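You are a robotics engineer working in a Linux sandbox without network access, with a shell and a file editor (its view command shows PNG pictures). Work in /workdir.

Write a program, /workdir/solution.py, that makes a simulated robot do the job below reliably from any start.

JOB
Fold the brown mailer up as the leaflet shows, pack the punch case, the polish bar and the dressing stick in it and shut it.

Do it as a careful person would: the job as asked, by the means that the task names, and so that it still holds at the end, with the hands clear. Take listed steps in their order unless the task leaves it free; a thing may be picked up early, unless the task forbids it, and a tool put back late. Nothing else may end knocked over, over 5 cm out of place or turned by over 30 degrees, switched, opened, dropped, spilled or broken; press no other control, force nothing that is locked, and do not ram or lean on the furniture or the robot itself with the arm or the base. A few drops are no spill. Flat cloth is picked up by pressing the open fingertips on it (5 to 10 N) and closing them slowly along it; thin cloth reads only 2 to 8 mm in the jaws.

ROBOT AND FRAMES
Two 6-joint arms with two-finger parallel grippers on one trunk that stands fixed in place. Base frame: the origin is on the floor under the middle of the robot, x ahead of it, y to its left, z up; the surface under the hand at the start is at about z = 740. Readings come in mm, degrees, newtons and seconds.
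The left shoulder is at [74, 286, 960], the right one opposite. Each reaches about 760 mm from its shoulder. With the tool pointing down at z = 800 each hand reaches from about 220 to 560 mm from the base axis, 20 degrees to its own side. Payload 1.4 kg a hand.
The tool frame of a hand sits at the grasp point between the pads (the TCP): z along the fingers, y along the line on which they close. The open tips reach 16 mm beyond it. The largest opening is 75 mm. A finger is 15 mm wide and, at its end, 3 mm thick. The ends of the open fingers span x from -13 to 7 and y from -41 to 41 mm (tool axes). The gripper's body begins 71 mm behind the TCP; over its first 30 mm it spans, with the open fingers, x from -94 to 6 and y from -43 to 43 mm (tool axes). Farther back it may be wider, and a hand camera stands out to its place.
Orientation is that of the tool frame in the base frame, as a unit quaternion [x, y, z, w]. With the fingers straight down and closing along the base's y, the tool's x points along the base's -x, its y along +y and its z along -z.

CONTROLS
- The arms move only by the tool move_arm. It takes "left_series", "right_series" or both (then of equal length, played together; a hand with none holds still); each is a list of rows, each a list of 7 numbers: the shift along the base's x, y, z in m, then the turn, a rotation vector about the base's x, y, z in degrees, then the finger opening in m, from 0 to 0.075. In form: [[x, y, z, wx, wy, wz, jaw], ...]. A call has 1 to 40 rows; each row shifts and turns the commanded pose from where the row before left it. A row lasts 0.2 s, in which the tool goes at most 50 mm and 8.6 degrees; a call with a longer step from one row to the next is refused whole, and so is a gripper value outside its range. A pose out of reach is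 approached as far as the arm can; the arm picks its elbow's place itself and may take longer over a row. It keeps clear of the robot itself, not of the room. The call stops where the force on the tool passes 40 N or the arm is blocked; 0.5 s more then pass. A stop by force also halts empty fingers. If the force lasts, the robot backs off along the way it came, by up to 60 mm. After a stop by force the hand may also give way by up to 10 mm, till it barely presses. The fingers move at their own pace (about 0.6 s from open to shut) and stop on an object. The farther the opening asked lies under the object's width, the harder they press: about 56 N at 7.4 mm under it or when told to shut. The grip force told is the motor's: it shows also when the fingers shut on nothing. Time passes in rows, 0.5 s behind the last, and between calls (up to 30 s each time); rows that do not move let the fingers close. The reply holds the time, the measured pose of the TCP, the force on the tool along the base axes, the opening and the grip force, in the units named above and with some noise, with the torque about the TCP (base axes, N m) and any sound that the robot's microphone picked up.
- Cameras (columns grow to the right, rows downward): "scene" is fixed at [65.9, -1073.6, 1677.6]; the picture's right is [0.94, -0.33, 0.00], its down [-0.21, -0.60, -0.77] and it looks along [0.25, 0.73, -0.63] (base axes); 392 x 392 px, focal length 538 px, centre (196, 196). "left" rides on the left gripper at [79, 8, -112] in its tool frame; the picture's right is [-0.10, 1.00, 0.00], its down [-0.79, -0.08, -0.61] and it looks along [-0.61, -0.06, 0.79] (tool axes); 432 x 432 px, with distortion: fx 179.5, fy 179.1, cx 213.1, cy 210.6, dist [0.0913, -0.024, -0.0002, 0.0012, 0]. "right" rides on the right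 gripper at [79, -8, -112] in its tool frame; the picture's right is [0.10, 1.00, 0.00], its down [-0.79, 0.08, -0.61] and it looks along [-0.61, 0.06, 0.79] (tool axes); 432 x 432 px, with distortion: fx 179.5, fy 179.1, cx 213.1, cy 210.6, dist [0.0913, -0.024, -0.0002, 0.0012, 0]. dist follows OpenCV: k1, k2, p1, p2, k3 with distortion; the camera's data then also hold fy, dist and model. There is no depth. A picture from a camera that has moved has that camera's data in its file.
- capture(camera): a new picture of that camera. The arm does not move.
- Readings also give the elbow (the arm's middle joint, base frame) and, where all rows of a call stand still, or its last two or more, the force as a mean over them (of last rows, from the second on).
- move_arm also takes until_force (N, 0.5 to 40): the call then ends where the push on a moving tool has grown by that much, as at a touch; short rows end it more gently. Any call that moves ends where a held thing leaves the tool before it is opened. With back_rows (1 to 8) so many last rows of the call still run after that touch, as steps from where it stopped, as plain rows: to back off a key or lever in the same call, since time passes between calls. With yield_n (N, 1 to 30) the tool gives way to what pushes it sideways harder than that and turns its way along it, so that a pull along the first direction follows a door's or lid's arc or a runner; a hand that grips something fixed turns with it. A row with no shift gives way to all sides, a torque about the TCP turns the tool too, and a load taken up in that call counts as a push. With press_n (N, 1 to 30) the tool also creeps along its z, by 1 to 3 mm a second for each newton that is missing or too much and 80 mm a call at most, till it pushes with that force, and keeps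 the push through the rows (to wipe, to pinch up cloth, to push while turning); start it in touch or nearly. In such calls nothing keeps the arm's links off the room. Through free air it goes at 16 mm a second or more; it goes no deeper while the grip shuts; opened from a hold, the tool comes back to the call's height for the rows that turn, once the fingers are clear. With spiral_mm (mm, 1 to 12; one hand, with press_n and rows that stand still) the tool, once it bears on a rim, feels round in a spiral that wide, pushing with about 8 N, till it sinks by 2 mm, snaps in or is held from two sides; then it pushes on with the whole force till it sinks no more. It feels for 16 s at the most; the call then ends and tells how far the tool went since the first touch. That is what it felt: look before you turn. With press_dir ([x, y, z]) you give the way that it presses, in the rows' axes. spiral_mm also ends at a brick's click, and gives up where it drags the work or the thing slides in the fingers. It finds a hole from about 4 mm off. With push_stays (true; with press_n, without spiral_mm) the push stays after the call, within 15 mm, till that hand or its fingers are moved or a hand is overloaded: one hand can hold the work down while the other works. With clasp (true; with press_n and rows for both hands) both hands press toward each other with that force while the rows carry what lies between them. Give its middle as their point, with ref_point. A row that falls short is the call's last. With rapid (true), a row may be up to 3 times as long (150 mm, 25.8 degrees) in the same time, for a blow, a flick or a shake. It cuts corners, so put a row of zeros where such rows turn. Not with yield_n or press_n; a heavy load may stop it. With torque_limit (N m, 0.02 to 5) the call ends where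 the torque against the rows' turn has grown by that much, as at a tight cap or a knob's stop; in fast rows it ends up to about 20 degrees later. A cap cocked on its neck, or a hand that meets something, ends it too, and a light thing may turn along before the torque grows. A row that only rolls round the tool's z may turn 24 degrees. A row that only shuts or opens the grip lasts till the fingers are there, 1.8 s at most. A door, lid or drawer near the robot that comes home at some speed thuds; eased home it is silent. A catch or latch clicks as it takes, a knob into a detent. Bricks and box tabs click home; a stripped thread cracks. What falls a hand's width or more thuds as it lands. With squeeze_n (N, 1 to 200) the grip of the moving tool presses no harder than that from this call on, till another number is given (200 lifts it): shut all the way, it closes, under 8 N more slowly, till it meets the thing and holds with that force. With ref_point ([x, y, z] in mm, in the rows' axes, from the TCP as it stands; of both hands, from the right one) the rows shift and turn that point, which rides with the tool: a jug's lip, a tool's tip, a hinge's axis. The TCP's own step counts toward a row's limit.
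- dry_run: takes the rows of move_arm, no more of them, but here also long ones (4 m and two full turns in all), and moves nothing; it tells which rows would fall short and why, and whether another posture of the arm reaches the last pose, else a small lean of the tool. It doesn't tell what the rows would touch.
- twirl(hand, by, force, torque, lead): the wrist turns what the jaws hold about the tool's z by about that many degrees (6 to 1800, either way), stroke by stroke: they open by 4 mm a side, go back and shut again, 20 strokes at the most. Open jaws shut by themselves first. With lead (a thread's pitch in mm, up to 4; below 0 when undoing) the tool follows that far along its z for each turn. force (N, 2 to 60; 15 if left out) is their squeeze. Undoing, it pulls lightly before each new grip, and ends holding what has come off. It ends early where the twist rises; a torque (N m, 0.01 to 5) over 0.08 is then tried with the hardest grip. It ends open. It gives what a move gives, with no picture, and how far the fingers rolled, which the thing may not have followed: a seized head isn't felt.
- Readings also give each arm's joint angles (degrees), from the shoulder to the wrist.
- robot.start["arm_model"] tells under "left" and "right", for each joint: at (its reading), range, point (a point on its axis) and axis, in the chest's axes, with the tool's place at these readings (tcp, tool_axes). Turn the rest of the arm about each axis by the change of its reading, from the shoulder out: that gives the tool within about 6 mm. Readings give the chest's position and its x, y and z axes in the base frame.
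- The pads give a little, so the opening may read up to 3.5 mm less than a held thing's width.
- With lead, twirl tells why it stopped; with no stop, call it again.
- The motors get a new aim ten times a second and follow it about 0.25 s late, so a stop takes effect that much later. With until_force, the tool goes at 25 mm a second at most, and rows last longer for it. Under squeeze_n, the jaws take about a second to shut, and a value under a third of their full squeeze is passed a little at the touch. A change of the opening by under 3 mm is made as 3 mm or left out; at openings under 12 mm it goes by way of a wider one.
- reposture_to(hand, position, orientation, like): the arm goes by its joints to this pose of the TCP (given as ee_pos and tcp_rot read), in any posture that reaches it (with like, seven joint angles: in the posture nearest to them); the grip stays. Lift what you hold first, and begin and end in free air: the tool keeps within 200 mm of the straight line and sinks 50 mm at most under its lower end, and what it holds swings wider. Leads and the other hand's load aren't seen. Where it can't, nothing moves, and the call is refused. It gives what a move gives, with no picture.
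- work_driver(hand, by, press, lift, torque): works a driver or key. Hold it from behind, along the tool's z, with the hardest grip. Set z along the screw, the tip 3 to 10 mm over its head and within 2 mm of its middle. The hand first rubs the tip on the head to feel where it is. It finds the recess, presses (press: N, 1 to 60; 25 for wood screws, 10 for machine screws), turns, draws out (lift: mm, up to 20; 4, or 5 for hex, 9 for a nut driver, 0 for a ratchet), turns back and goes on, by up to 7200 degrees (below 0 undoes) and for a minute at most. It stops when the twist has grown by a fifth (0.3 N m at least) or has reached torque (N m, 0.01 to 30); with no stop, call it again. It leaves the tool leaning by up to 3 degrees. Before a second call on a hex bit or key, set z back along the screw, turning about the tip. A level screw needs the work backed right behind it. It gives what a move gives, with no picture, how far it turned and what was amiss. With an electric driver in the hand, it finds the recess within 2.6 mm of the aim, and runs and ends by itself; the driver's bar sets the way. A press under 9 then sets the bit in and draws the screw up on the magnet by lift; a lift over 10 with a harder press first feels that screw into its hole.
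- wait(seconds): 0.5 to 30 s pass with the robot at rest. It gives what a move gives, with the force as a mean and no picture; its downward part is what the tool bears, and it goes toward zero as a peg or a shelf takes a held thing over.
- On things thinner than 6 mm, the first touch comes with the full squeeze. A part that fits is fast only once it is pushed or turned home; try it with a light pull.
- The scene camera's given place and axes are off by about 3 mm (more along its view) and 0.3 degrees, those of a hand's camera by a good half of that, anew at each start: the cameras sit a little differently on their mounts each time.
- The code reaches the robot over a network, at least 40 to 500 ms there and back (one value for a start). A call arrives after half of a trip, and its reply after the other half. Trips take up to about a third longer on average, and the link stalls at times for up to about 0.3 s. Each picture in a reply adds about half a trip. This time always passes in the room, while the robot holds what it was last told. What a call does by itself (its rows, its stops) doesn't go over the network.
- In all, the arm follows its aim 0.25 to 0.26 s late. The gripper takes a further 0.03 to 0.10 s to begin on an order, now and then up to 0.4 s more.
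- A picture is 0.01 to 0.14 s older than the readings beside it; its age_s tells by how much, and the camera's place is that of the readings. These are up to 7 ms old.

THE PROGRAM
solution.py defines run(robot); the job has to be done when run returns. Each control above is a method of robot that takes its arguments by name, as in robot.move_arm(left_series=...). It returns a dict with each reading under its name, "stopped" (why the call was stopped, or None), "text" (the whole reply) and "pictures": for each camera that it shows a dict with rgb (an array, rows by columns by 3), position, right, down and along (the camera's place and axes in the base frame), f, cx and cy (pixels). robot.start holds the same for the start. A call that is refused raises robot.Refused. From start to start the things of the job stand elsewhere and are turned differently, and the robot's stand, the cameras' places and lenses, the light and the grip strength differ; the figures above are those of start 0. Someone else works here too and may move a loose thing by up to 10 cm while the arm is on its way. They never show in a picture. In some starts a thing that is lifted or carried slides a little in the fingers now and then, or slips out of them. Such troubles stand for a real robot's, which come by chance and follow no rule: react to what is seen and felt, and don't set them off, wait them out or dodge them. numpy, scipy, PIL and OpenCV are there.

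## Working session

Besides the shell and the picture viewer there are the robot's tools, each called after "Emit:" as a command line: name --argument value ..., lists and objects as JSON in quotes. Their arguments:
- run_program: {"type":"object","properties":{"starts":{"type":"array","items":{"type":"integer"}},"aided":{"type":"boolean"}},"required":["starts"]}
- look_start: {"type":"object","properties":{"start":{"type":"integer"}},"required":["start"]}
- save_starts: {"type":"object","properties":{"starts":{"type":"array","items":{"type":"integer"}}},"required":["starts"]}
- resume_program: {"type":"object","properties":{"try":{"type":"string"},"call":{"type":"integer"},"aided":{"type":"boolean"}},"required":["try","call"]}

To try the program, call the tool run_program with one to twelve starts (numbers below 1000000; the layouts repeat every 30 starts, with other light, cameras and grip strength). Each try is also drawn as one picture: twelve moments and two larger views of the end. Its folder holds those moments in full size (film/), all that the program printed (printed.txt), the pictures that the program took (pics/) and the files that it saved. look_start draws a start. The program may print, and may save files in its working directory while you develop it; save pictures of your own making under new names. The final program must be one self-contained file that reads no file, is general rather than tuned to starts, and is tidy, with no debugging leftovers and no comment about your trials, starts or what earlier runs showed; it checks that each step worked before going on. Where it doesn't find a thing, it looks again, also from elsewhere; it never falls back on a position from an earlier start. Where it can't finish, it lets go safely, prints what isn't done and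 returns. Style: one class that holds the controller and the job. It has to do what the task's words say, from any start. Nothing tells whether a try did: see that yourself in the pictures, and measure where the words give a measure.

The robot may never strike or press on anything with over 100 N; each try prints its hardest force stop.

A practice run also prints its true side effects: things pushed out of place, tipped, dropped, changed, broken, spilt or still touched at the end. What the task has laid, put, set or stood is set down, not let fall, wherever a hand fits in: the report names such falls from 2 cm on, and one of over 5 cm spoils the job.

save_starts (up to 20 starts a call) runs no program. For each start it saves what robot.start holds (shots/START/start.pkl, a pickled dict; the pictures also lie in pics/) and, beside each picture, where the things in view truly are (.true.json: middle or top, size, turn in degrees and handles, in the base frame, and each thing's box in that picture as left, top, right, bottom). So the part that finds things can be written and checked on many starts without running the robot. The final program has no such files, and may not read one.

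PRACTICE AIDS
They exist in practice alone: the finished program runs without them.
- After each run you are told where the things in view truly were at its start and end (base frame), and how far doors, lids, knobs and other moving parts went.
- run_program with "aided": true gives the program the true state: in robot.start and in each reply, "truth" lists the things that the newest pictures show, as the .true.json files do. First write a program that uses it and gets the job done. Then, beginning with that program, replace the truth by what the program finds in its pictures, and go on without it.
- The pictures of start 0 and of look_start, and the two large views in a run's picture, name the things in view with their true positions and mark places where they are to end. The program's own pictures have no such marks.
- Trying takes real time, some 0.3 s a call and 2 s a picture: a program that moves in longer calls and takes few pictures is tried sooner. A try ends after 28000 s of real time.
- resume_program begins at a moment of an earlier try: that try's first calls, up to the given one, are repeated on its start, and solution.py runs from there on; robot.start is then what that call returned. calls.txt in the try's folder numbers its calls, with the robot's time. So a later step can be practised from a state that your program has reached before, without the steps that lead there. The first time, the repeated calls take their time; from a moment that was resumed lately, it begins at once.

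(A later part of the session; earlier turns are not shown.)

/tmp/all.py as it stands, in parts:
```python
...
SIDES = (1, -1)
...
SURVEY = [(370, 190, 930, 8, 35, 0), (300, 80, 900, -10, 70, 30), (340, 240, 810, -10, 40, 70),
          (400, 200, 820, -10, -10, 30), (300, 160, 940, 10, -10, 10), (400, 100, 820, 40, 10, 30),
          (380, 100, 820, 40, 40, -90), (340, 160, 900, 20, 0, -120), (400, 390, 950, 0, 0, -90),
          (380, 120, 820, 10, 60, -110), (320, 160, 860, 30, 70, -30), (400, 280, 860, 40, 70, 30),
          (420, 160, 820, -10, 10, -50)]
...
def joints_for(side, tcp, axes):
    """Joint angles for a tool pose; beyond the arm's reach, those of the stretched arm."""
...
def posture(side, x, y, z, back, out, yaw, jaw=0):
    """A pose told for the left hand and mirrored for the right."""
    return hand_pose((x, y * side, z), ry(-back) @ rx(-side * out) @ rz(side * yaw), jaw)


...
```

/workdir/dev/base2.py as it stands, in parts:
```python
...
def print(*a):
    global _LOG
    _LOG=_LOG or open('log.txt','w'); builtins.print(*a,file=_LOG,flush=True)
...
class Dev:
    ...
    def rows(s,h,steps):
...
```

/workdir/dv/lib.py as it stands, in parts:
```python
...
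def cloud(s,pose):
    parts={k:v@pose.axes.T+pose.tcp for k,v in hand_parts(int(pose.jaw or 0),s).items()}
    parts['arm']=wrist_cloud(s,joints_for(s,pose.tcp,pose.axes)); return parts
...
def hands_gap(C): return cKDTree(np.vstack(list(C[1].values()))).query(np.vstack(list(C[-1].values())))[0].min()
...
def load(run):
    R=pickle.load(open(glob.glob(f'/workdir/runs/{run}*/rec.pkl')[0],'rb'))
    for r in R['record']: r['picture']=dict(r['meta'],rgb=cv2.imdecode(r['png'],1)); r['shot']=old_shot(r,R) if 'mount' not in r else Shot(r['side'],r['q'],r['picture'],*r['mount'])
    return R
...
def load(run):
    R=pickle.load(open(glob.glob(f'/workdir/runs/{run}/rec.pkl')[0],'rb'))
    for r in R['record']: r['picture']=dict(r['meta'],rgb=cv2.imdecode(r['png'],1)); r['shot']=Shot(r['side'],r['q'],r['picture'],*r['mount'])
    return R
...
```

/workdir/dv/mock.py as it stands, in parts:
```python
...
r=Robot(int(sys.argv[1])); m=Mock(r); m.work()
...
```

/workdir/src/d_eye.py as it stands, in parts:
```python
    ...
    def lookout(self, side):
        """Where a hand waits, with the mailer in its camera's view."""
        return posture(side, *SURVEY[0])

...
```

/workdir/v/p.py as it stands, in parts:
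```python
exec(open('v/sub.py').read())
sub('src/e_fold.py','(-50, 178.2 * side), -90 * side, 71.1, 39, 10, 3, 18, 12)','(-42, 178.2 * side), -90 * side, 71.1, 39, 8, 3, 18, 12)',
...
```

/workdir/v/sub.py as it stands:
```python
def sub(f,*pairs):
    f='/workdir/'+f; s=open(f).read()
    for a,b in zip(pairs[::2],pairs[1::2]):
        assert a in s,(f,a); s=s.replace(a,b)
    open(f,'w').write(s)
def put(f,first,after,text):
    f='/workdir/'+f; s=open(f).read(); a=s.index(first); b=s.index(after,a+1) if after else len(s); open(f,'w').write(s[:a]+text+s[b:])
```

```bash
cd /workdir && cat src/f_pack.py src/g_job.py dv/dev.py dv/r2.py dv/lib.py mk.sh res.sh lc2.sh
```

```text
    # ------------------------------------------------------------------------------------- packing

    def needed_floor(self):
        """The cells that the mailer and the hands at work on it will sweep."""
        if self.locked:
            return abs(CELLS[..., 1] - self.place[1]) < 170
        stops = [self.place, *self.stations.values()]
        middle = [name for name in PANELS if name == "base" or name[0] in ("outer", "top", "inner")]
        outlines = [outline for start, end, names in zip(stops, stops[1:], (PANELS, PANELS, middle))
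                    for u in np.linspace(0, 1, 8) for outline in footprint(start + u * (end - start), names)]
        beside = np.array([(-60, -315), (-60, 315), (75, 315), (75, -315)]) + stops[-1][:2]
        return on_map([*outlines, beside], 10) | (abs(CELLS[..., 1] - stops[-1][1]) < 170)

    def spot_for(self, name, packs):
        """The nearest place in easy reach and out of the way that a pack can be slid to, and how dear that is."""
        here, side = packs[name], self.side_of(name)
        others = [pack_outline(other, place) for other, place in packs.items() if other != name]
        shape = np.uint8(on_map([pack_outline(name, np.array([*CELLS[15, 15, :2], here[2]]))])[:31, :31])
        mailer = footprint(self.place, ["base"] if self.locked else PANELS)
        passable = cv2.erode(np.float32(self.floor & ~on_map(others + mailer)), shape)
        free = cv2.erode(np.uint8(self.floor & ~self.needed_floor() & ~on_map(others, 22)), shape) > 0
        reach = norm((CELLS - arm_foot(side))[..., :2])
        spots = CELLS[free & (reach > 245) & (reach < 480) & (CELLS[..., 1] * side > 225)][:, :2]
        if not len(spots):
            return here, 1e4
        ways = here[:2] + np.linspace(0, 1, 30)[:, None] * (spots[:, None] - here[:2])
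        blocked = 1 - sample(passable, (ways - CELLS[0, 0, :2])[..., ::-1] / CELL).mean(1)
        costs = norm(spots - here[:2]) * (1 + 10 * blocked)
        return np.r_[spots[costs.argmin()], here[2]], costs.min()

    def pack_in_the_way(self):
        """The pack that is best slid aside first, and where to; None when the blank has room."""
        plans = []
        for order in permutations(self.packs):
            packs, total = dict(self.packs), 0
            for name in order:
                packs[name], cost = self.spot_for(name, packs)
                total += cost
            plans.append((total, [(name, packs[name]) for name in order
                                  if norm(packs[name] - self.packs[name]) > 16 and self.tries["slide the " + name] < 3]))
        return next(iter(min(plans, key=lambda plan: plan[0])[1]), None)

    def slide_pack(self, name, spot):
        """Slides a pack over the table with a fingertip on it, a little behind its middle lest it tip."""
        side, way, top = self.side_of(name), unit(spot[:2] - self.packs[name][:2]), PACKS[name][2]
        start, end = self.packs[name][:2] - 4 * way, spot[:2] - 4 * way

        def pose(point, height, press=0.0, pull=0.0):
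            turn = self.leaning_toward(side, point)
            corner = np.clip(-1 + 100 * turn[2, 0], -9, 7)
            return hand_pose((*point, TABLE + height), turn, 0, (corner, 0, 16), np.r_[pull * way, -press])

        self.travel(side, drawn_back(pose(start, top), 70))
        self.move(side, pose(start, top + 10))
        self.settle(side)
        self.move(side, pose(start, top), pose(start, top, 5), pose(start, top, 5, 2), rows=3)
        for share in sweep(0, 1, 50 / norm(end - start)):
            point = start + share * (end - start)
            self.move(side, pose(point, top, 5, 2), speed=12)
            if self.pose(side).tcp[2] < self.aim[side].tcp[2] - 10:
                break
        self.move(side, pose(point, top), pose(point, top + 15), drawn_back(pose(point, top), 70))
        self.packs[name] = np.r_[point, spot[2]]
        self.look_for(name)

    def pick(self, name):
        """Grips a pack across its width and lifts it.  Tells whether it is held."""
        side, (x, y, yaw), width = self.side_of(name), self.packs[name], PACKS[name][1]
        out = np.array([x, y, 960]) - arm_foot(side)
        along = bearing(*out[:2]) - 12 * side
        turn = rz((yaw - along + 90) % 180 - 90 + along)

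        def pose(height, jaw=None):
            nearer = unit(out) * np.interp(norm(out), (400, 495), (0, 0.8)) * max(0, height - 25)
            return hand_pose(np.array([x, y, TABLE + height]) - nearer, turn, jaw, ON_PACK)

        self.travel(side, pose(80, width + 26))
        self.move(side, pose(25))
        self.settle(side)
        self.move(side, pose(3), speed=12, hold=1)
        self.grip(side, 0, 20, 5)
        if not self.holds(side, name):
            self.grip(side, width + 26)
        self.move(side, pose(18), pose(110), speed=25, hold=1)
        return self.holds(side, name)

    def holds(self, side, name):
        return abs(self.opening(side) - PACKS[name][1]) < 4

    def pack(self, name):
        """Lays a pack in the box, on those before it, where the hand has room beside the lid."""
        self.look_for(name)
        spot = self.spot_for(name, self.packs)[0]
        if norm(spot - self.packs[name]) > 16:
            self.slide_pack(name, spot)
        side, width, lean = self.side_of(name), PACKS[name][1], 13
        level = 2 * HALF + sum(PACKS[other][2] for other in self.packed)

        def pose(above, jaw=None):
            turn = ry(-lean) @ rz(-90 * side)
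            return drawn_back(self.at((12, 0, level + 3 + width / 2 * sin(lean)), turn, jaw, ON_PACK), above)

        way_in = [self.at((-30, 280 * side, 130), ry(-lean) @ rz(-50 * side), None, ON_PACK),
                  self.at((-50, 160 * side, 120), ry(-lean) @ rz(-70 * side), None, ON_PACK), pose(115 - level)]
        if not self.pick(name):
            return
        self.travel(side, *way_in)
        if self.holds(side, name):
            self.move(side, pose(12), speed=25)
            self.settle(side)
            self.move(side, pose(-1), speed=5, hold=2)
            self.grip(side, width + 10, hold=4)
            self.move(side, pose(110 - level), speed=25, hold=1)
        if self.sees_inside(side, name, level):
            self.packed.append(name)
            del self.packs[name]
        self.travel(side, self.at((-40, 160 * side, 140), ry(-lean) @ rz(-60 * side)))

    # ------------------------------------------------------------------------------------- the job

    def get_ready(self):
        """Finds the blank, the arms' errors, the free table and the packs, and chooses where to work."""
        for _ in range(3):
            shots = self.survey()
            if self.calibrate(shots):
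                break
        else:
            raise RuntimeError("the flat mailer is not to be seen")
        views = [self.view(shot) for shot in shots]
        self.floor = map_floor(views, self.place)
        for name in PACKS:
            score, self.packs[name] = max(find_pack(view, name, self.floor) for view in views)
            self.packs[name] = np.array(self.packs[name] if score > 0.6 else self.place)
            self.look_for(name)
        ahead = CELLS[:, 0, 0][self.floor[:, abs(CELLS[0, :, 1]) < 150].mean(1) > 0.6]
        edge, end = ahead[0], ahead[np.argmax(np.diff(ahead, append=9999) > 30)]
        taken = CELLS[0, :, 1][self.floor[abs(CELLS[:, 0, 0] - 395) < 70].mean(0) < 0.7]
        middle = max(0, taken[taken < 0].max(initial=-600) + 340) + min(0, taken[taken > 0].min(initial=600) - 320)
        self.lead = side = 1 if self.place[1] - 3 * self.place[2] + 10 * middle > 0 else -1
        swing = np.interp(end, (640, 690), (32, 22))
        self.stations = {"front": np.array([max(min(385, end - 340 + swing), edge + 135), 40 * side, -swing * side]),
                         "back": np.array([max(min(355, end - 322), edge + 70), 45 * side, -4 * side]),
                         "sides": np.array([390, middle, 0])}

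    def at_station(self, station, what, action):
        """The step itself if the blank lies where it is done, else the slide that takes it there."""
        off = self.place - self.stations[station]
        if norm(off[:2]) < 16 and abs(off[2]) < 4.5:
            return what, action
        shift = self.carry_to if self.angles["front"] > WALL_UP else self.slide_to
        return f"take the blank to where I {what}", lambda: shift(self.stations[station])

    def note_locks(self):
        """A side wall is locked when it stays shut by itself, and has clicked or been pressed twice."""
        for side in SIDES:
            shut = self.angles["outer", side] > 80 and self.angles["top", side] + self.angles["inner", side] > 160
            if shut and side not in self.locked and (side in self.clicked or self.tries[f"roll the {HAND[side]} wall in"] > 1):
                self.locked.append(side)

    def next_step(self):
        """The first step of the leaflet that is not done as things stand: its name and how it is done."""
        angles = self.angles
        if not self.locked and angles["front"] < WALL_UP:
            if angles["front"] >= 6:
                return self.at_station("front", "raise the front wall", self.raise_front)
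            if aside := self.pack_in_the_way():
                return "slide the " + aside[0], lambda: self.slide_pack(*aside)
            return self.at_station("front", "crease the front wall", self.crease_front)
        if not self.locked and angles["back"] < WALL_UP:
            return self.at_station("back", "raise the back wall", self.raise_back)
        loose = [side for side in SIDES if side not in self.locked]
        for side in loose:
            if min(angles["front ear", side], angles["back ear", side]) < EAR_IN:
                return self.at_station("sides", f"fold the {HAND[side]} ears in", lambda: self.fold_ears(side))
        if loose:
            side, rolling = loose[-1], f"roll the {HAND[loose[-1]]} wall in"
            if not self.locked and angles["front"] < 82 and self.tries["stand the front wall up"] <= self.tries[rolling]:
                return "stand the front wall up", lambda: self.move(-side, *self.hold_upright(-side, "front"))
            return self.at_station("sides", rolling, lambda: self.roll_side(side))
        for name in PACKS:
            if name not in self.packed:
                return self.at_station("sides", "pack the " + name, lambda: self.pack(name))
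        if angles["lid"] > LID_SHUT:
            return None
        for side in SIDES:
            if angles["wing", side] < WING_IN:
                return self.at_station("sides", f"bend the {HAND[side]} wing", lambda: self.fold_wing(side))
        if angles["tuck"] < 28:
            return self.at_station("sides", "bend the tuck flap", self.bend_tuck)
        return "shut the lid", self.shut_lid

    def let_go(self):
        """Takes the load off both hands, opens them and draws them clear, the one that holds the mailer last."""
        for side in (self.busy, -self.busy):
            self.take_over(side)
            here = self.aim[side]
            if here.tcp[2] < TABLE + 170 or self.opening(side) > 1:
                self.grip(side, min(75, self.opening(side) + 25))
                self.move(side, drawn_back(self.aim[side], 90), speed=20)

    def work(self):
        self.get_ready()
        while step := self.next_step():
            what, action = step
            self.tries[what] += 1
            if self.tries[what] > 5:
                raise RuntimeError(f"I cannot {what}")
            try:
                action()
            except (RuntimeError, self.robot.Refused) as trouble:
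                print(f"While I {what}: {trouble}")
                self.let_go()
            self.withdraw()
            self.look()
            self.note_locks()


import pickle, builtins, time, traceback, sys
np.set_printoptions(precision=1, suppress=True, linewidth=200)
_LOG = []
def log(*a):
    _LOG or _LOG.append(open('log.txt', 'w')); builtins.print(*a, file=_LOG[0], flush=True)
def short(n): return n if isinstance(n, str) else 'lr'[n[1] < 0] + ''.join(w[:2] for w in n[0].split())
def crease_of(name):
    side = 1 if 'left' in name else -1 if 'right' in name else 0
    for key in ('front ear', 'back ear', 'wing', 'outer', 'top', 'inner', 'tuck', 'lid', 'front', 'back'):
        if key in name: return (key, side) if side else key
def read_truth(things):
    T = {t['name']: t for t in things}; m = T.get('brown mailer')
    place = m and np.array([*m['centre'][:2], (m['yaw'] + 270) % 360 - 180])
    angles = {crease_of(n): t['now'] for n, t in T.items() if 'now' in t and 'mailer' in n}
    packs = {n: np.array([*t['centre'], t['yaw'], t['tilt']]) for n, t in T.items() if n in PACKS}
    return place, angles, packs, m and m['tilt']
class Spy:
    def __init__(s, robot): s.r = robot; s.start = robot.start; s.Refused = robot.Refused; s.n = 0; s.place = None; s.angles = dict(FLAT); s.packs = {}; s.told = dict(FLAT); s.toldplace = np.zeros(3); s.t = 0; s.take(s.start)
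    def take(s, r):
        s.t = r.get('time', s.t)
        if 'truth' not in r: return
        place, angles, packs, tilt = read_truth(r['truth']); s.angles.update(angles); s.packs.update(packs); s.tilt = tilt
        if place is not None: s.place = place
        ch = [f'{short(k)}={v:.0f}' for k, v in s.angles.items() if abs(v - s.told[k]) > 2.5]
        s.told.update({k: v for k, v in s.angles.items() if abs(v - s.told[k]) > 2.5})
        if s.place is not None and abs((s.place - s.toldplace) * [1, 1, 2]).max() > 3: s.toldplace = s.place; ch.append(f'm={s.place.astype(int)}')
        if tilt and tilt > 3: ch.append(f'tilt={tilt}')
        if ch: log(f'   > {s.n}', *ch)
    def __getattr__(s, name):
        def call(**k):
            r = getattr(s.r, name)(**k); s.n += 1; s.take(r)
            extra = [l[:110] for l in r['text'].split('\n') if l and not l.startswith(('stops so far', 'left_', 'right_', 'chest', 'time', 'left joints', 'right joints'))]
            if name != 'capture' and extra: log(f'   !! {s.n}', extra)
            return r
        return call
class Dev(Packer):
    def __init__(s, robot):
        s.record = []; s.lag = []; s.scenes = []; s.looks = []; s.gauge = None; s.states = {}; s.moves = open('moves.txt', 'w'); super().__init__(Spy(robot))
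    def shoot(s, side):
        shot = super().shoot(side); r = s.robot
        s.record.append(dict(n=r.n, side=side, q=shot[1], mount=shot[3:], meta={k: v for k, v in shot[2].items() if k != 'rgb'}, png=cv2.imencode('.png', shot[2]['rgb'])[1], truth=(r.place, dict(r.angles), dict(r.packs)), belief=(s.place.copy(), dict(s.angles)), error=s.error, jaw=s.opening(side), where=[f.name for f in traceback.extract_stack()[-7:-1]]))
        return shot
    def travel(s, side, *a, **k):
        super().travel(side, *a, **k)
        if k.get('hold'): s.lag += [(h, s.joints_to(h, s.aim[h]), s.joints(h), s.trend[h].copy()) for h in (SIDES if k.get('other') else [side])]
    EXTRA = [(360, 230, 930, 10, 22, -75), (290, 130, 900, 25, 15, -20)]
    def calibrate(s, shots):
        ok = super().calibrate(shots); s.gauge = (s.place.copy(), s.robot.place.copy()); log('cal', ok, s.place, s.robot.place); return ok
    def mapped(s, p):
        a, b = s.gauge; d = a[2] - b[2]; return np.r_[rz(d)[:2, :2] @ (p[:2] - b[:2]) + a[:2], p[2] + d]
    STOP, LIMIT = (), 9
    KEEP = 'error aim sent trend trim clicks place angles packs packed clicked locked lead stations floor tries gauge'.split()
    def snapshot(s):
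        d = {k: getattr(s, k) for k in s.KEEP}; d['aim'] = {h: tuple(p) for h, p in s.aim.items()}; r = s.robot
        s.states[r.n] = pickle.dumps((d, (r.n, r.place, r.angles, r.packs)))
    def restore(s, blob):
        import base64, zlib
        d, (r) = pickle.loads(zlib.decompress(base64.b64decode(blob))); s.__dict__.update(d); s.aim = {h: Pose(*p) for h, p in s.aim.items()}
        s.robot.n, s.robot.place, s.robot.angles, s.robot.packs = r; s.get_ready = lambda: None
    def play(s, steps, squeeze=None):
        st = [f for f in traceback.extract_stack()[:-1] if f.name not in ('move', 'travel', 'play', 'work', '<lambda>', 'both', 'run')]
        try: super().play(steps, squeeze)
        finally:
            back = rz(-s.place[2]); out = []
            for h in steps:
                p, a = s.pose(h), steps[h][-1]; tip = lambda p: back @ (p.tcp + p.axes @ TIP - mailer_frame(s.place)[1])
                out.append(f"{HAND[h][0]} at{tip(a).round().astype(int)} e{tip(p) - tip(a)} r{(back @ rot_vector(p.axes @ a.axes.T)).round().astype(int)} F{(back @ s.reading[HAND[h] + '_force']).round().astype(int)} j{s.opening(h):.1f}/{s.reading[HAND[h] + '_gripper_force']:.0f}")
            s.moves.write(re.sub(r'\[ ', '[', re.sub(' +', ' ', f"{s.robot.n} {st[-1].name}:{st[-1].lineno} " + ' '.join(out))) + '\n'); s.moves.flush()
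    def next_step(s):
        s.snapshot(); st = super().next_step(); log(f'== {s.robot.n} t={s.robot.t:.0f}', st and st[0])
        return None if st and (any(w in st[0] for w in s.STOP) or s.tries[st[0]] >= s.LIMIT) else st
    def look_for(s, name):
        super().look_for(name); t = s.robot.packs.get(name); log('   pack', name[:5], s.packs[name], 'true', t)
    def scene(s):
        p = s.robot.capture(camera='scene')['pictures']['scene']
        s.scenes.append(dict(n=s.robot.n, meta={k: v for k, v in p.items() if k != 'rgb'}, png=cv2.imencode('.png', p['rgb'])[1]))
    def look(s):
        first = len(s.record); shots = [s.shoot(side) for side in SIDES]; s.scene()
        for spec in s.EXTRA:
            s.travel(1, posture(1, *spec), other=[posture(-1, *spec)], hold=2); shots += [s.shoot(side) for side in SIDES]
        if s.EXTRA: s.withdraw()
        truth = s.mapped(s.robot.place); was = s.place; s.angles = dict(s.robot.angles)
        s.place, fitted = fit_mailer([s.view(x) for x in shots], truth, s.angles, dict.fromkeys(CREASES, 2), (5, 3, 3))
        log('   look', s.place, 'off truth', s.place - truth, 'moved', s.place - was)
        s.looks.append(dict(first=first, count=len(shots), place=s.place, truth=truth, locked=list(s.locked), packed=list(s.packed))); s.save()
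    def save(s): pickle.dump(dict(record=s.record, lag=s.lag, error=s.error, scenes=s.scenes, looks=s.looks, gauge=s.gauge, floor=s.floor, stations=s.stations, lead=s.lead, states=s.states), open('rec.pkl', 'wb'))
def run(robot):
    d = Dev(robot)
    try:
        if 'STATE' in globals(): d.restore(STATE)
        else: d.scene()
        job(d); log('DONE', dict(d.tries))
    except Exception: log(traceback.format_exc()[-300:]); d.let_go()
    finally: d.save()
def job(d): d.work()
import pickle,sys,time,json,glob,os
SRC=''.join(open(f).read()+'\n' for f in sorted(glob.glob('/workdir/src/*.py')))
open('/tmp/all.py','w').write(SRC)
exec(compile(SRC,'/tmp/all.py','exec'))
np.set_printoptions(precision=1,suppress=True,linewidth=200)
from scipy.spatial import cKDTree
def box(x,y,z,d=6):
    g=[np.linspace(a,b,max(2,int(abs(b-a)/d)+1)) for a,b in (x,y,z)]; P=np.stack(np.meshgrid(*g,indexing='ij'),-1); m=np.ones(P.shape[:3],bool); m[1:-1,1:-1,1:-1]=0; return P[m]
import functools
@functools.lru_cache(None)
def hand_parts(j,s):
    parts={}; f=[]
    for z in np.arange(16,-61,-3.):
        x0=np.interp(z,[-60,-55,-42,16],[-72,-70,-55,-9]); t=np.interp(z,[-60,0,16],[21,5,3])
        for x in np.linspace(x0,6.5,int((6.5-x0)/4)+2):
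            for sg in (1,-1): f+=[(x,sg*j/2,z),(x,sg*(j/2+t),z)]
    parts['finger']=np.array(f); w=max(43,j/2+22)
    parts['rack']=np.r_[box((-94,-70),(-w,w),(-71,-60)),box((-94,6),(-43,43),(-88,-71))]
    a=np.radians(np.arange(0,360,15)); parts['cyl']=np.array([(-44+28*np.cos(b),28*np.sin(b),z) for b in a for z in np.arange(-200,-88,8.)])
    parts['cam']=np.r_[box((66,92),(8*s-13,8*s+13),(-133,-107)),box((-16,70),(8*s-5,8*s+5),(-125,-115))]
    return parts
def wrist_cloud(s,q):
    pts,ax,tcp,R=arm_chain(s,q); out=[]; a=np.radians(np.arange(0,360,30))
    def tube(p0,p1,r):
        d=unit(p1-p0); u=unit(np.cross(d,[0.3,0.5,0.8])); v=np.cross(d,u); t=np.linspace(0,1,int(norm(p1-p0)/10)+2)
        return ((p0+(p1-p0)*t[:,None])[:,None]+r*(np.cos(a)[:,None]*u+np.sin(a)[:,None]*v)).reshape(-1,3)
    W=pts[4]
    return np.vstack([tube(W+(pts[3]-W)*0.4,W+(pts[3]-W)*1.4,32),tube(pts[3],pts[2],30),tube(W,W+85*ax[4]*s,30)])
def cloud(s,pose):
    parts={k:v@pose.axes.T+pose.tcp for k,v in hand_parts(int(pose.jaw or 0),s).items()}
    parts['arm']=wrist_cloud(s,joints_for(s,pose.tcp,pose.axes)); return parts
def pdist(P,name,frames):
    R,t=frames[name]; L=(P-t)@R; a=PANELS[name].outline
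    L=L[(abs(L[:,2])<25)&(L[:,:2]>a.min(0)-25).all(1)&(L[:,:2]<a.max(0)+25).all(1)]
    if not len(L): return 99
    b=np.roll(a,-1,0); e=b-a
    w=L[:,None,:2]-a; u=np.clip((w*e).sum(-1)/(e*e).sum(-1),0,1); de=np.linalg.norm(w-u[...,None]*e,axis=-1).min(1)
    cr=((a[:,1]>L[:,None,1])!=(b[:,1]>L[:,None,1]))&(L[:,None,0]<a[:,0]+(L[:,None,1]-a[:,1])*e[:,0]/np.where(e[:,1]==0,1e-9,e[:,1]))
    return np.hypot(np.where(cr.sum(1)%2==1,0,de),np.maximum(abs(L[:,2]-1.5)-1.5,0)).min()
def body_gap(P):
    B=P[(abs(P[:,1])<260)&(P[:,2]<900)]
    return B[:,0].min()-180 if len(B) else 99
def hands_gap(C): return cKDTree(np.vstack(list(C[1].values()))).query(np.vstack(list(C[-1].values())))[0].min()
def short(n): return n if isinstance(n,str) else 'lr'[n[1]<0]+'.'+n[0].replace(' ','_')
def layout(n):
    T={}
    for f in glob.glob(f'/workdir/shots/{n}/pics/*.true.json'):
        for t in json.load(open(f))['things']: T.setdefault(t['name'],t)
    m=T['brown mailer']; return np.array([*m['centre'][:2],(m['yaw']+270)%360-180]),T
def start_of(n): return pickle.load(open(f'/workdir/shots/{n}/start.pkl','rb'))
FLAT=dict.fromkeys(CREASES,0.0)
def load(run):
    R=pickle.load(open(glob.glob(f'/workdir/runs/{run}*/rec.pkl')[0],'rb'))
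    for r in R['record']: r['picture']=dict(r['meta'],rgb=cv2.imdecode(r['png'],1)); r['shot']=old_shot(r,R) if 'mount' not in r else Shot(r['side'],r['q'],r['picture'],*r['mount'])
    return R
class Stub:
    def __init__(s,n=27): s.start=start_of(n)
def camera_axes(p): return np.column_stack([p['right'],p['down'],p['along']])
def old_shot(r,R):
    s,q,p=r['side'],r['q'],r['picture']; tcp,ax=tool_at(s,q); L=min((l for l in R['lag'] if l[0]==s),key=lambda l:abs(l[2]-q).max())
    return Shot(s,q+sag(s,q)-BACKLASH*L[3],p,ax.T@(p['position']-tcp),ax.T@camera_axes(p))
def load(run):
    R=pickle.load(open(glob.glob(f'/workdir/runs/{run}/rec.pkl')[0],'rb'))
    for r in R['record']: r['picture']=dict(r['meta'],rgb=cv2.imdecode(r['png'],1)); r['shot']=Shot(r['side'],r['q'],r['picture'],*r['mount'])
    return R
def view_of(r,R): return make_view(r['picture'],*true_camera(r['shot'],R['error'][r['side']]))
def mapped(R,p):
    a,b=R['gauge']; d=a[2]-b[2]; return np.r_[rz(d)[:2,:2]@(p[:2]-b[:2])+a[:2],p[2]+d]
#!/bin/bash
cd /workdir; cat "$@" > solution.py; python3 -c "import ast;ast.parse(open('solution.py').read())"
#!/bin/bash
# res.sh RUN CALL [extra files]: build for resume_program
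cd /workdir; python3 -c "
import pickle,zlib,base64
R=pickle.load(open('runs/$1/rec.pkl','rb')); print('STATE =',repr(base64.b64encode(zlib.compress(R['states'][$2])).decode()))" > v/state.py
./mk.sh src/*.py dv/dev.py dv/r2.py v/state.py "${@:3}"
#!/bin/bash
# lc2.sh RUN a b [width]: compact log without the look noise
cd /workdir; ./lc.sh $1 ${2:-0} ${3:-9999} ${5:-1} | sed -E 's/look \[[^]]*\] off truth \[[^]]*\] //; s/stopped in row [0-9]+ //g; s/; the commanded pose is now the measured one//g; s/the readings are from after[^|]*//g; s/approached as far as the arm can//g; s/the held thing left the tool/LEFT/g; s/take the blank to where I/to:/' | cut -c1-${4:-600}
```

```bash
cd /workdir && cat v/j.py; cat > v/t.py <<'E'
exec(open('dv/lib.py').read())
R=load('073_start7'); rows=[]
print([(l['first'],l['count']) for l in R['looks']])
for l in R['looks'][-1:]:
    rs=R['record'][l['first']:l['first']+l['count']]
    rows.append(np.hstack([r['picture']['rgb'] for r in rs[0::2]])); rows.append(np.hstack([r['picture']['rgb'] for r in rs[1::2]]))
R=load('088_start7'); ls=R['looks']; print(len(ls))
rows.append(np.hstack([R['record'][l['first']]['picture']['rgb'] for l in (ls[0],ls[-2],ls[-1])]))
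cv2.imwrite('v/a.png',np.vstack(rows)[...,::-1])
E
python3 v/t.py; cat dv/mock.py | head -50
```

```text
def job(d):
    d.EXTRA=[]; d.LIMIT=3; d.work()
[(30, 6), (37, 6), (43, 6), (50, 6), (56, 6), (62, 6), (68, 6), (74, 6), (80, 6), (86, 6), (92, 6), (98, 6), (104, 6), (110, 6), (116, 6), (122, 6), (128, 6), (134, 6), (140, 6), (146, 6), (152, 6), (158, 6), (164, 6), (170, 6), (176, 6), (182, 6)]
9
# usage: mock.py layout [lead]  -- offline run of the job with a perfect robot: joint room and clearances
exec(open('/workdir/dv/lib.py').read())
import traceback
class Robot:
    Refused=KeyError
    def __init__(s,n): s.start=start_of(n); s.r=dict(s.start,stopped=None,text='click'); s.n=0; s.rows=0
    def move_arm(s,**k):
        s.n+=1
        for side,h in HAND.items():
            p=np.array(s.r[h+'_ee_pos']); R=Rotation.from_quat(s.r[h+'_tcp_rot'])
            assert len(k.get(h+'_series',[]))<=40
            for row in k.get(h+'_series',[]):
                assert norm(row[:3])<0.05 and norm(row[3:6])<8.6
                p=p+np.array(row[:3])*1000; R=Rotation.from_rotvec(row[3:6],degrees=True)*R; s.r[h+'_gripper_width']=row[6]*1000
                note(f'{h[0]} joint',joint_room(side,Pose(p,R.as_matrix()))+1)
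            s.r[h+'_ee_pos']=list(p); s.r[h+'_tcp_rot']=list(R.as_quat())
        s.rows+=max(len(k.get(h+'_series',[])) for h in HAND.values()); return dict(s.r)
NOTES={}
def note(k,v):
    if v<6:
        w=[f for f in traceback.extract_stack() if f.filename=='/tmp/all.py' and f.name not in ('work','<lambda>','play','move','travel','grip','both')]
        key='/'.join(f'{f.name}:{f.lineno}' for f in w[-2:]); d=NOTES.setdefault(key,{}); d[k]=min(d.get(k,9),round(v))
class Mock(Packer):
    free=False
    def settle(s,side): pass
    def look(s): pass
    def survey(s): return []
    def look_for(s,name):
        try: super().look_for(name)
        except StopIteration: pass
    def shoot(s,side): raise StopIteration
    def sees_inside(s,*a): return True
    def holds(s,*a): return True
    def opening(s,side): return 65
    def travel(s,*a,**k): s.free=True; super().travel(*a,**k); s.free=False
    def play(s,steps,squeeze=None):
        N=max(map(len,steps.values())); F=panel_frames(s.place,s.angles)
        for i in sorted({*range(0,N,2),N-1}):
            C={h:cloud(h,steps[h][min(i,len(steps[h])-1)] if h in steps else s.aim[h]) for h in SIDES}
            for h in steps:
                for k,P in C[h].items():
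                    if k=='finger' and not s.free: continue
                    note(f'{HAND[h][0]} {k}/table',P[:,2].min()-TABLE); note(f'{HAND[h][0]} {k}/robot',body_gap(P)+25)
                    for n in PANELS: note(f'{HAND[h][0]} {k}/{short(n)}',pdist(P,n,F))
                    Q=P[(abs(P[:,1])<230)&(P[:,2]<1000)]
                    if len(Q): note(f'{HAND[h][0]} {k}/leaflet',s.end-(Q[:,0]-0.4*(Q[:,2]-TABLE)).max())
            note('hands',hands_gap(C)-12)
        super().play(steps,squeeze)
    def get_ready(s):
        n=int(sys.argv[1]); s.place,T=layout(n); s.packs={k:np.array([*T[k]['centre'][:2],T[k]['yaw']]) for k in PACKS}
```

View /workdir/v/a.png

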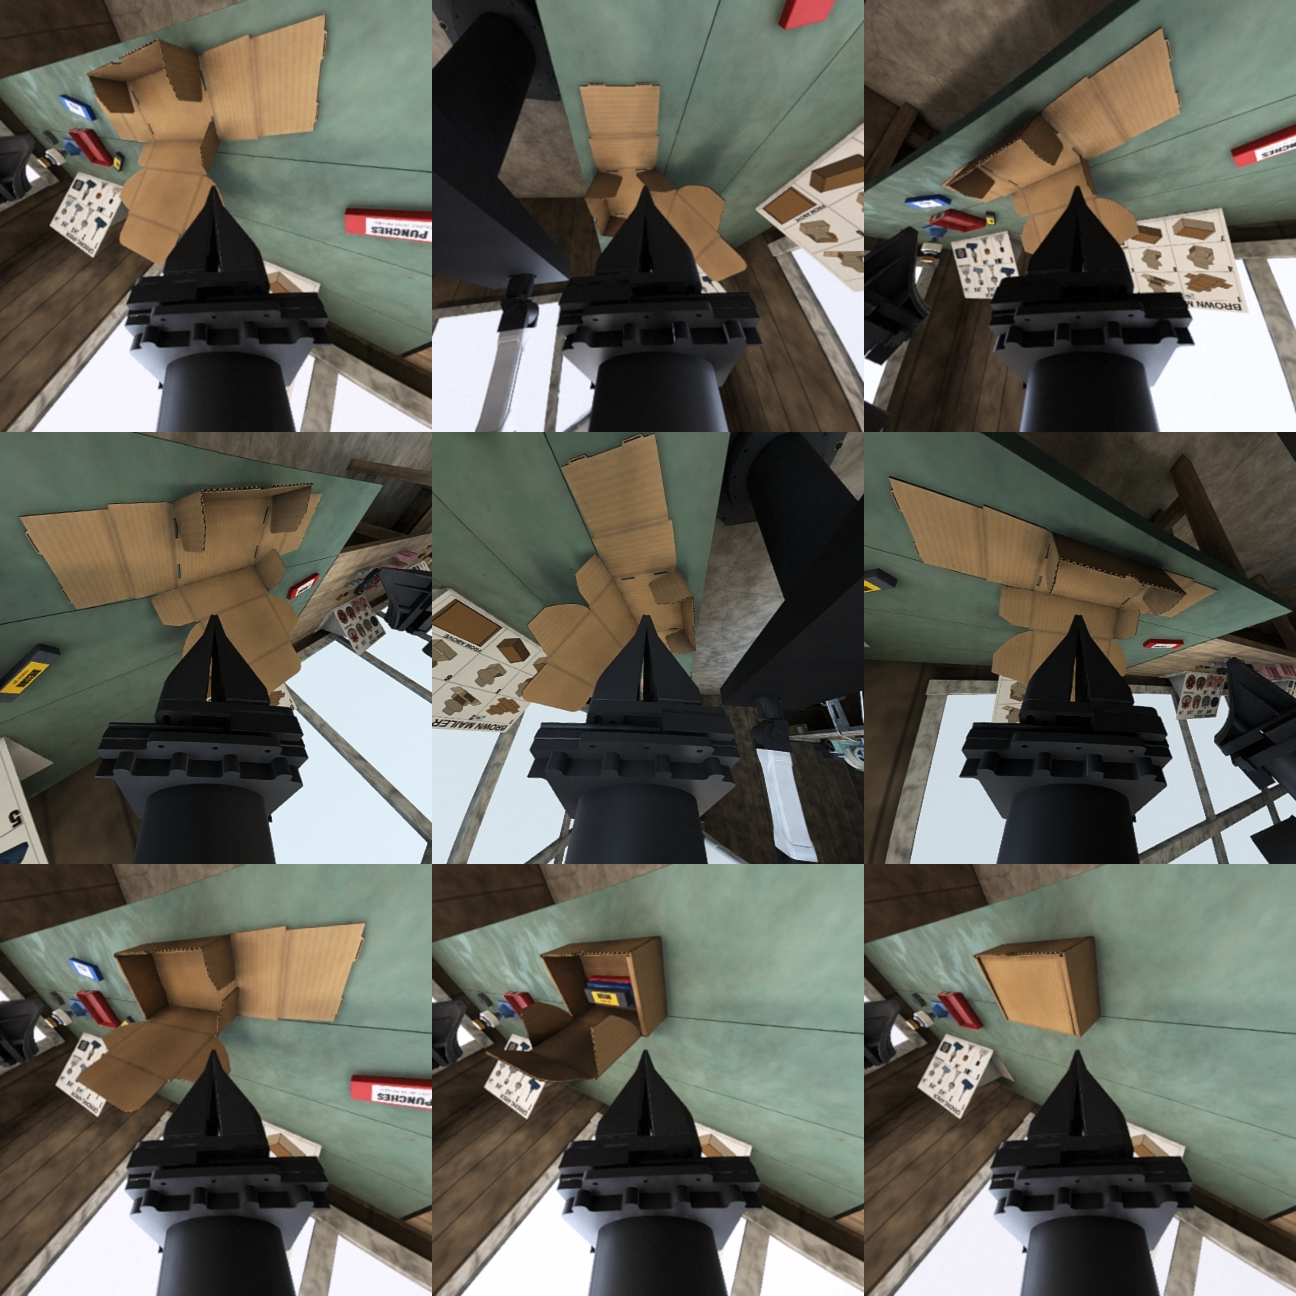

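```bash
cd /workdir && python3 - <<'E'
exec(open('v/sub.py').read())
sub('src/d_eye.py','return posture(side, *SURVEY[0])','return posture(side, *SURVEY[0], 75)')
sub('dv/dev.py' if 'EXTRA = [' in open('dv/dev.py').read() else 'dv/r2.py','EXTRA = [(360, 230, 930, 10, 22, -75), (290, 130, 900, 25, 15, -20)]','EXTRA = [(440, 150, 1010, 14, 12, 0, 75), (360, 230, 930, 10, 22, -75, 75), (290, 130, 900, 25, 15, -20, 75)]')
exec(open('dv/lib.py').read())
for spec in [(370,190,930,8,35,0),(440, 150, 1010, 14, 12, 0), (360, 230, 930, 10, 22, -75), (290, 130, 900, 25, 15, -20)]:
    p=posture(1,*spec,75); print(joints_for(1,*p[:2]), p.tcp+p.axes@(79,8,-112), hands_gap({s:cloud(s,posture(s,*spec,75)) for s in SIDES}))
E
for l in 1 4 9; do python3 dv/mock.py $l 2>&1 | tail -12 | cut -c1-200; done
printf 'def job(d):\n    d.LIMIT=4; d.work()\n' > v/j.py; ./mk.sh src/*.py dv/dev.py dv/r2.py v/j.py
```

```text
[  0.9  12.2 105.5  53.6  55.1   1.1] [ 276.8  270.  1018.2] 313.6486844125917
[16.5 24.5 64.5 74.2 82.4 16.1] [ 332.5  184.4 1110.5] 215.20301251697657
[  8.2  -0.9 113.4  54.4  69.6 -66.4] [ 331.8  351.5 1015.4] 321.80353971723684
[ 35.7 -13.8 134.   30.9  91.6  12. ] [175.9 196.8 973.3] 129.87927102774975
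Traceback (most recent call last):
  File "/workdir/dv/mock.py", line 57, in <module>
    r=Robot(int(sys.argv[1])); m=Mock(r); m.work()
                                          ~~~~~~^^
  File "/tmp/all.py", line 1474, in work
    self.get_ready()
    ~~~~~~~~~~~~~~^^
  File "/workdir/dv/mock.py", line 52, in get_ready
    s.lead=side=int(sys.argv[2]); s.withdraw()
                    ~~~~~~~~^^^
IndexError: list index out of range
Traceback (most recent call last):
  File "/workdir/dv/mock.py", line 57, in <module>
    r=Robot(int(sys.argv[1])); m=Mock(r); m.work()
                                          ~~~~~~^^
  File "/tmp/all.py", line 1474, in work
    self.get_ready()
    ~~~~~~~~~~~~~~^^
  File "/workdir/dv/mock.py", line 52, in get_ready
    s.lead=side=int(sys.argv[2]); s.withdraw()
                    ~~~~~~~~^^^
IndexError: list index out of range
Traceback (most recent call last):
  File "/workdir/dv/mock.py", line 57, in <module>
    r=Robot(int(sys.argv[1])); m=Mock(r); m.work()
                                          ~~~~~~^^
  File "/tmp/all.py", line 1474, in work
    self.get_ready()
    ~~~~~~~~~~~~~~^^
  File "/workdir/dv/mock.py", line 52, in get_ready
    s.lead=side=int(sys.argv[2]); s.withdraw()
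                    ~~~~~~~~^^^
IndexError: list index out of range
```

```bash
cd /workdir && python3 dv/mock.py 1 1 2>&1 | tail -30 | cut -c1-220; python3 dv/mock.py 4 -1 2>&1 | tail -30 | cut -c1-220 | head -12
```

```text
crease_front:947 l joint=5
raise_front:977 hands=3
raise_front:978 hands=3
raise_back:1016 r joint=5
raise_back:1017 r joint=5
roll_side:1119/crease_side:1147 r rack/r.back_ear=0 l rack/l.back_ear=1
roll_side:1129/press_tabs:1162 r rack/r.top=5 l rack/l.top=5
roll_side:1129/press_tabs:1164 r rack/r.outer=2 r rack/r.top=0 r rack/r.inner=1 r rack/r.front_ear=4 l rack/l.outer=2 l rack/l.top=0 l rack/l.inner=1 l rack/l.front_ear=4
roll_side:1129/press_tabs:1167 r rack/r.front_ear=5 r rack/r.outer=3 r rack/r.top=1 r rack/r.inner=2 l rack/l.front_ear=5 l rack/l.outer=3 l rack/l.top=1 l rack/l.inner=2
roll_side:1132 r rack/r.outer=6 r rack/r.top=4 r rack/r.inner=5 l rack/l.outer=6 l rack/l.top=4 l rack/l.inner=5
fold_wing:1204 l rack/l.wing=2 r rack/r.wing=2
shut_lid:1259 r rack/tuck=0
{'slide the punch case': 3, 'slide the polish bar': 1, 'slide the dressing stick': 1, 'take the blank to where I crease the front wall': 1, 'crease the front wall': 1, 'raise the front wall': 1, 'take the blank to where 
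crease_front:947 r joint=5
raise_front:977 hands=3
raise_front:978 hands=3
raise_back:1016 l joint=5
raise_back:1017 l joint=5
roll_side:1119/crease_side:1147 r rack/r.back_ear=0 l rack/l.back_ear=1
roll_side:1129/press_tabs:1162 r rack/r.top=5 l rack/l.top=5
roll_side:1129/press_tabs:1164 r rack/r.outer=2 r rack/r.top=0 r rack/r.inner=1 r rack/r.front_ear=4 l rack/l.outer=2 l rack/l.top=0 l rack/l.inner=1 l rack/l.front_ear=4
roll_side:1129/press_tabs:1167 r rack/r.front_ear=5 r rack/r.outer=3 r rack/r.top=1 r rack/r.inner=2 l rack/l.front_ear=5 l rack/l.outer=3 l rack/l.top=1 l rack/l.inner=2
roll_side:1132 r rack/r.outer=6 r rack/r.top=4 r rack/r.inner=5 l rack/l.outer=6 l rack/l.top=4 l rack/l.inner=5
fold_wing:1204 l rack/l.wing=2 r rack/r.wing=2
shut_lid:1259 r rack/tuck=0
```

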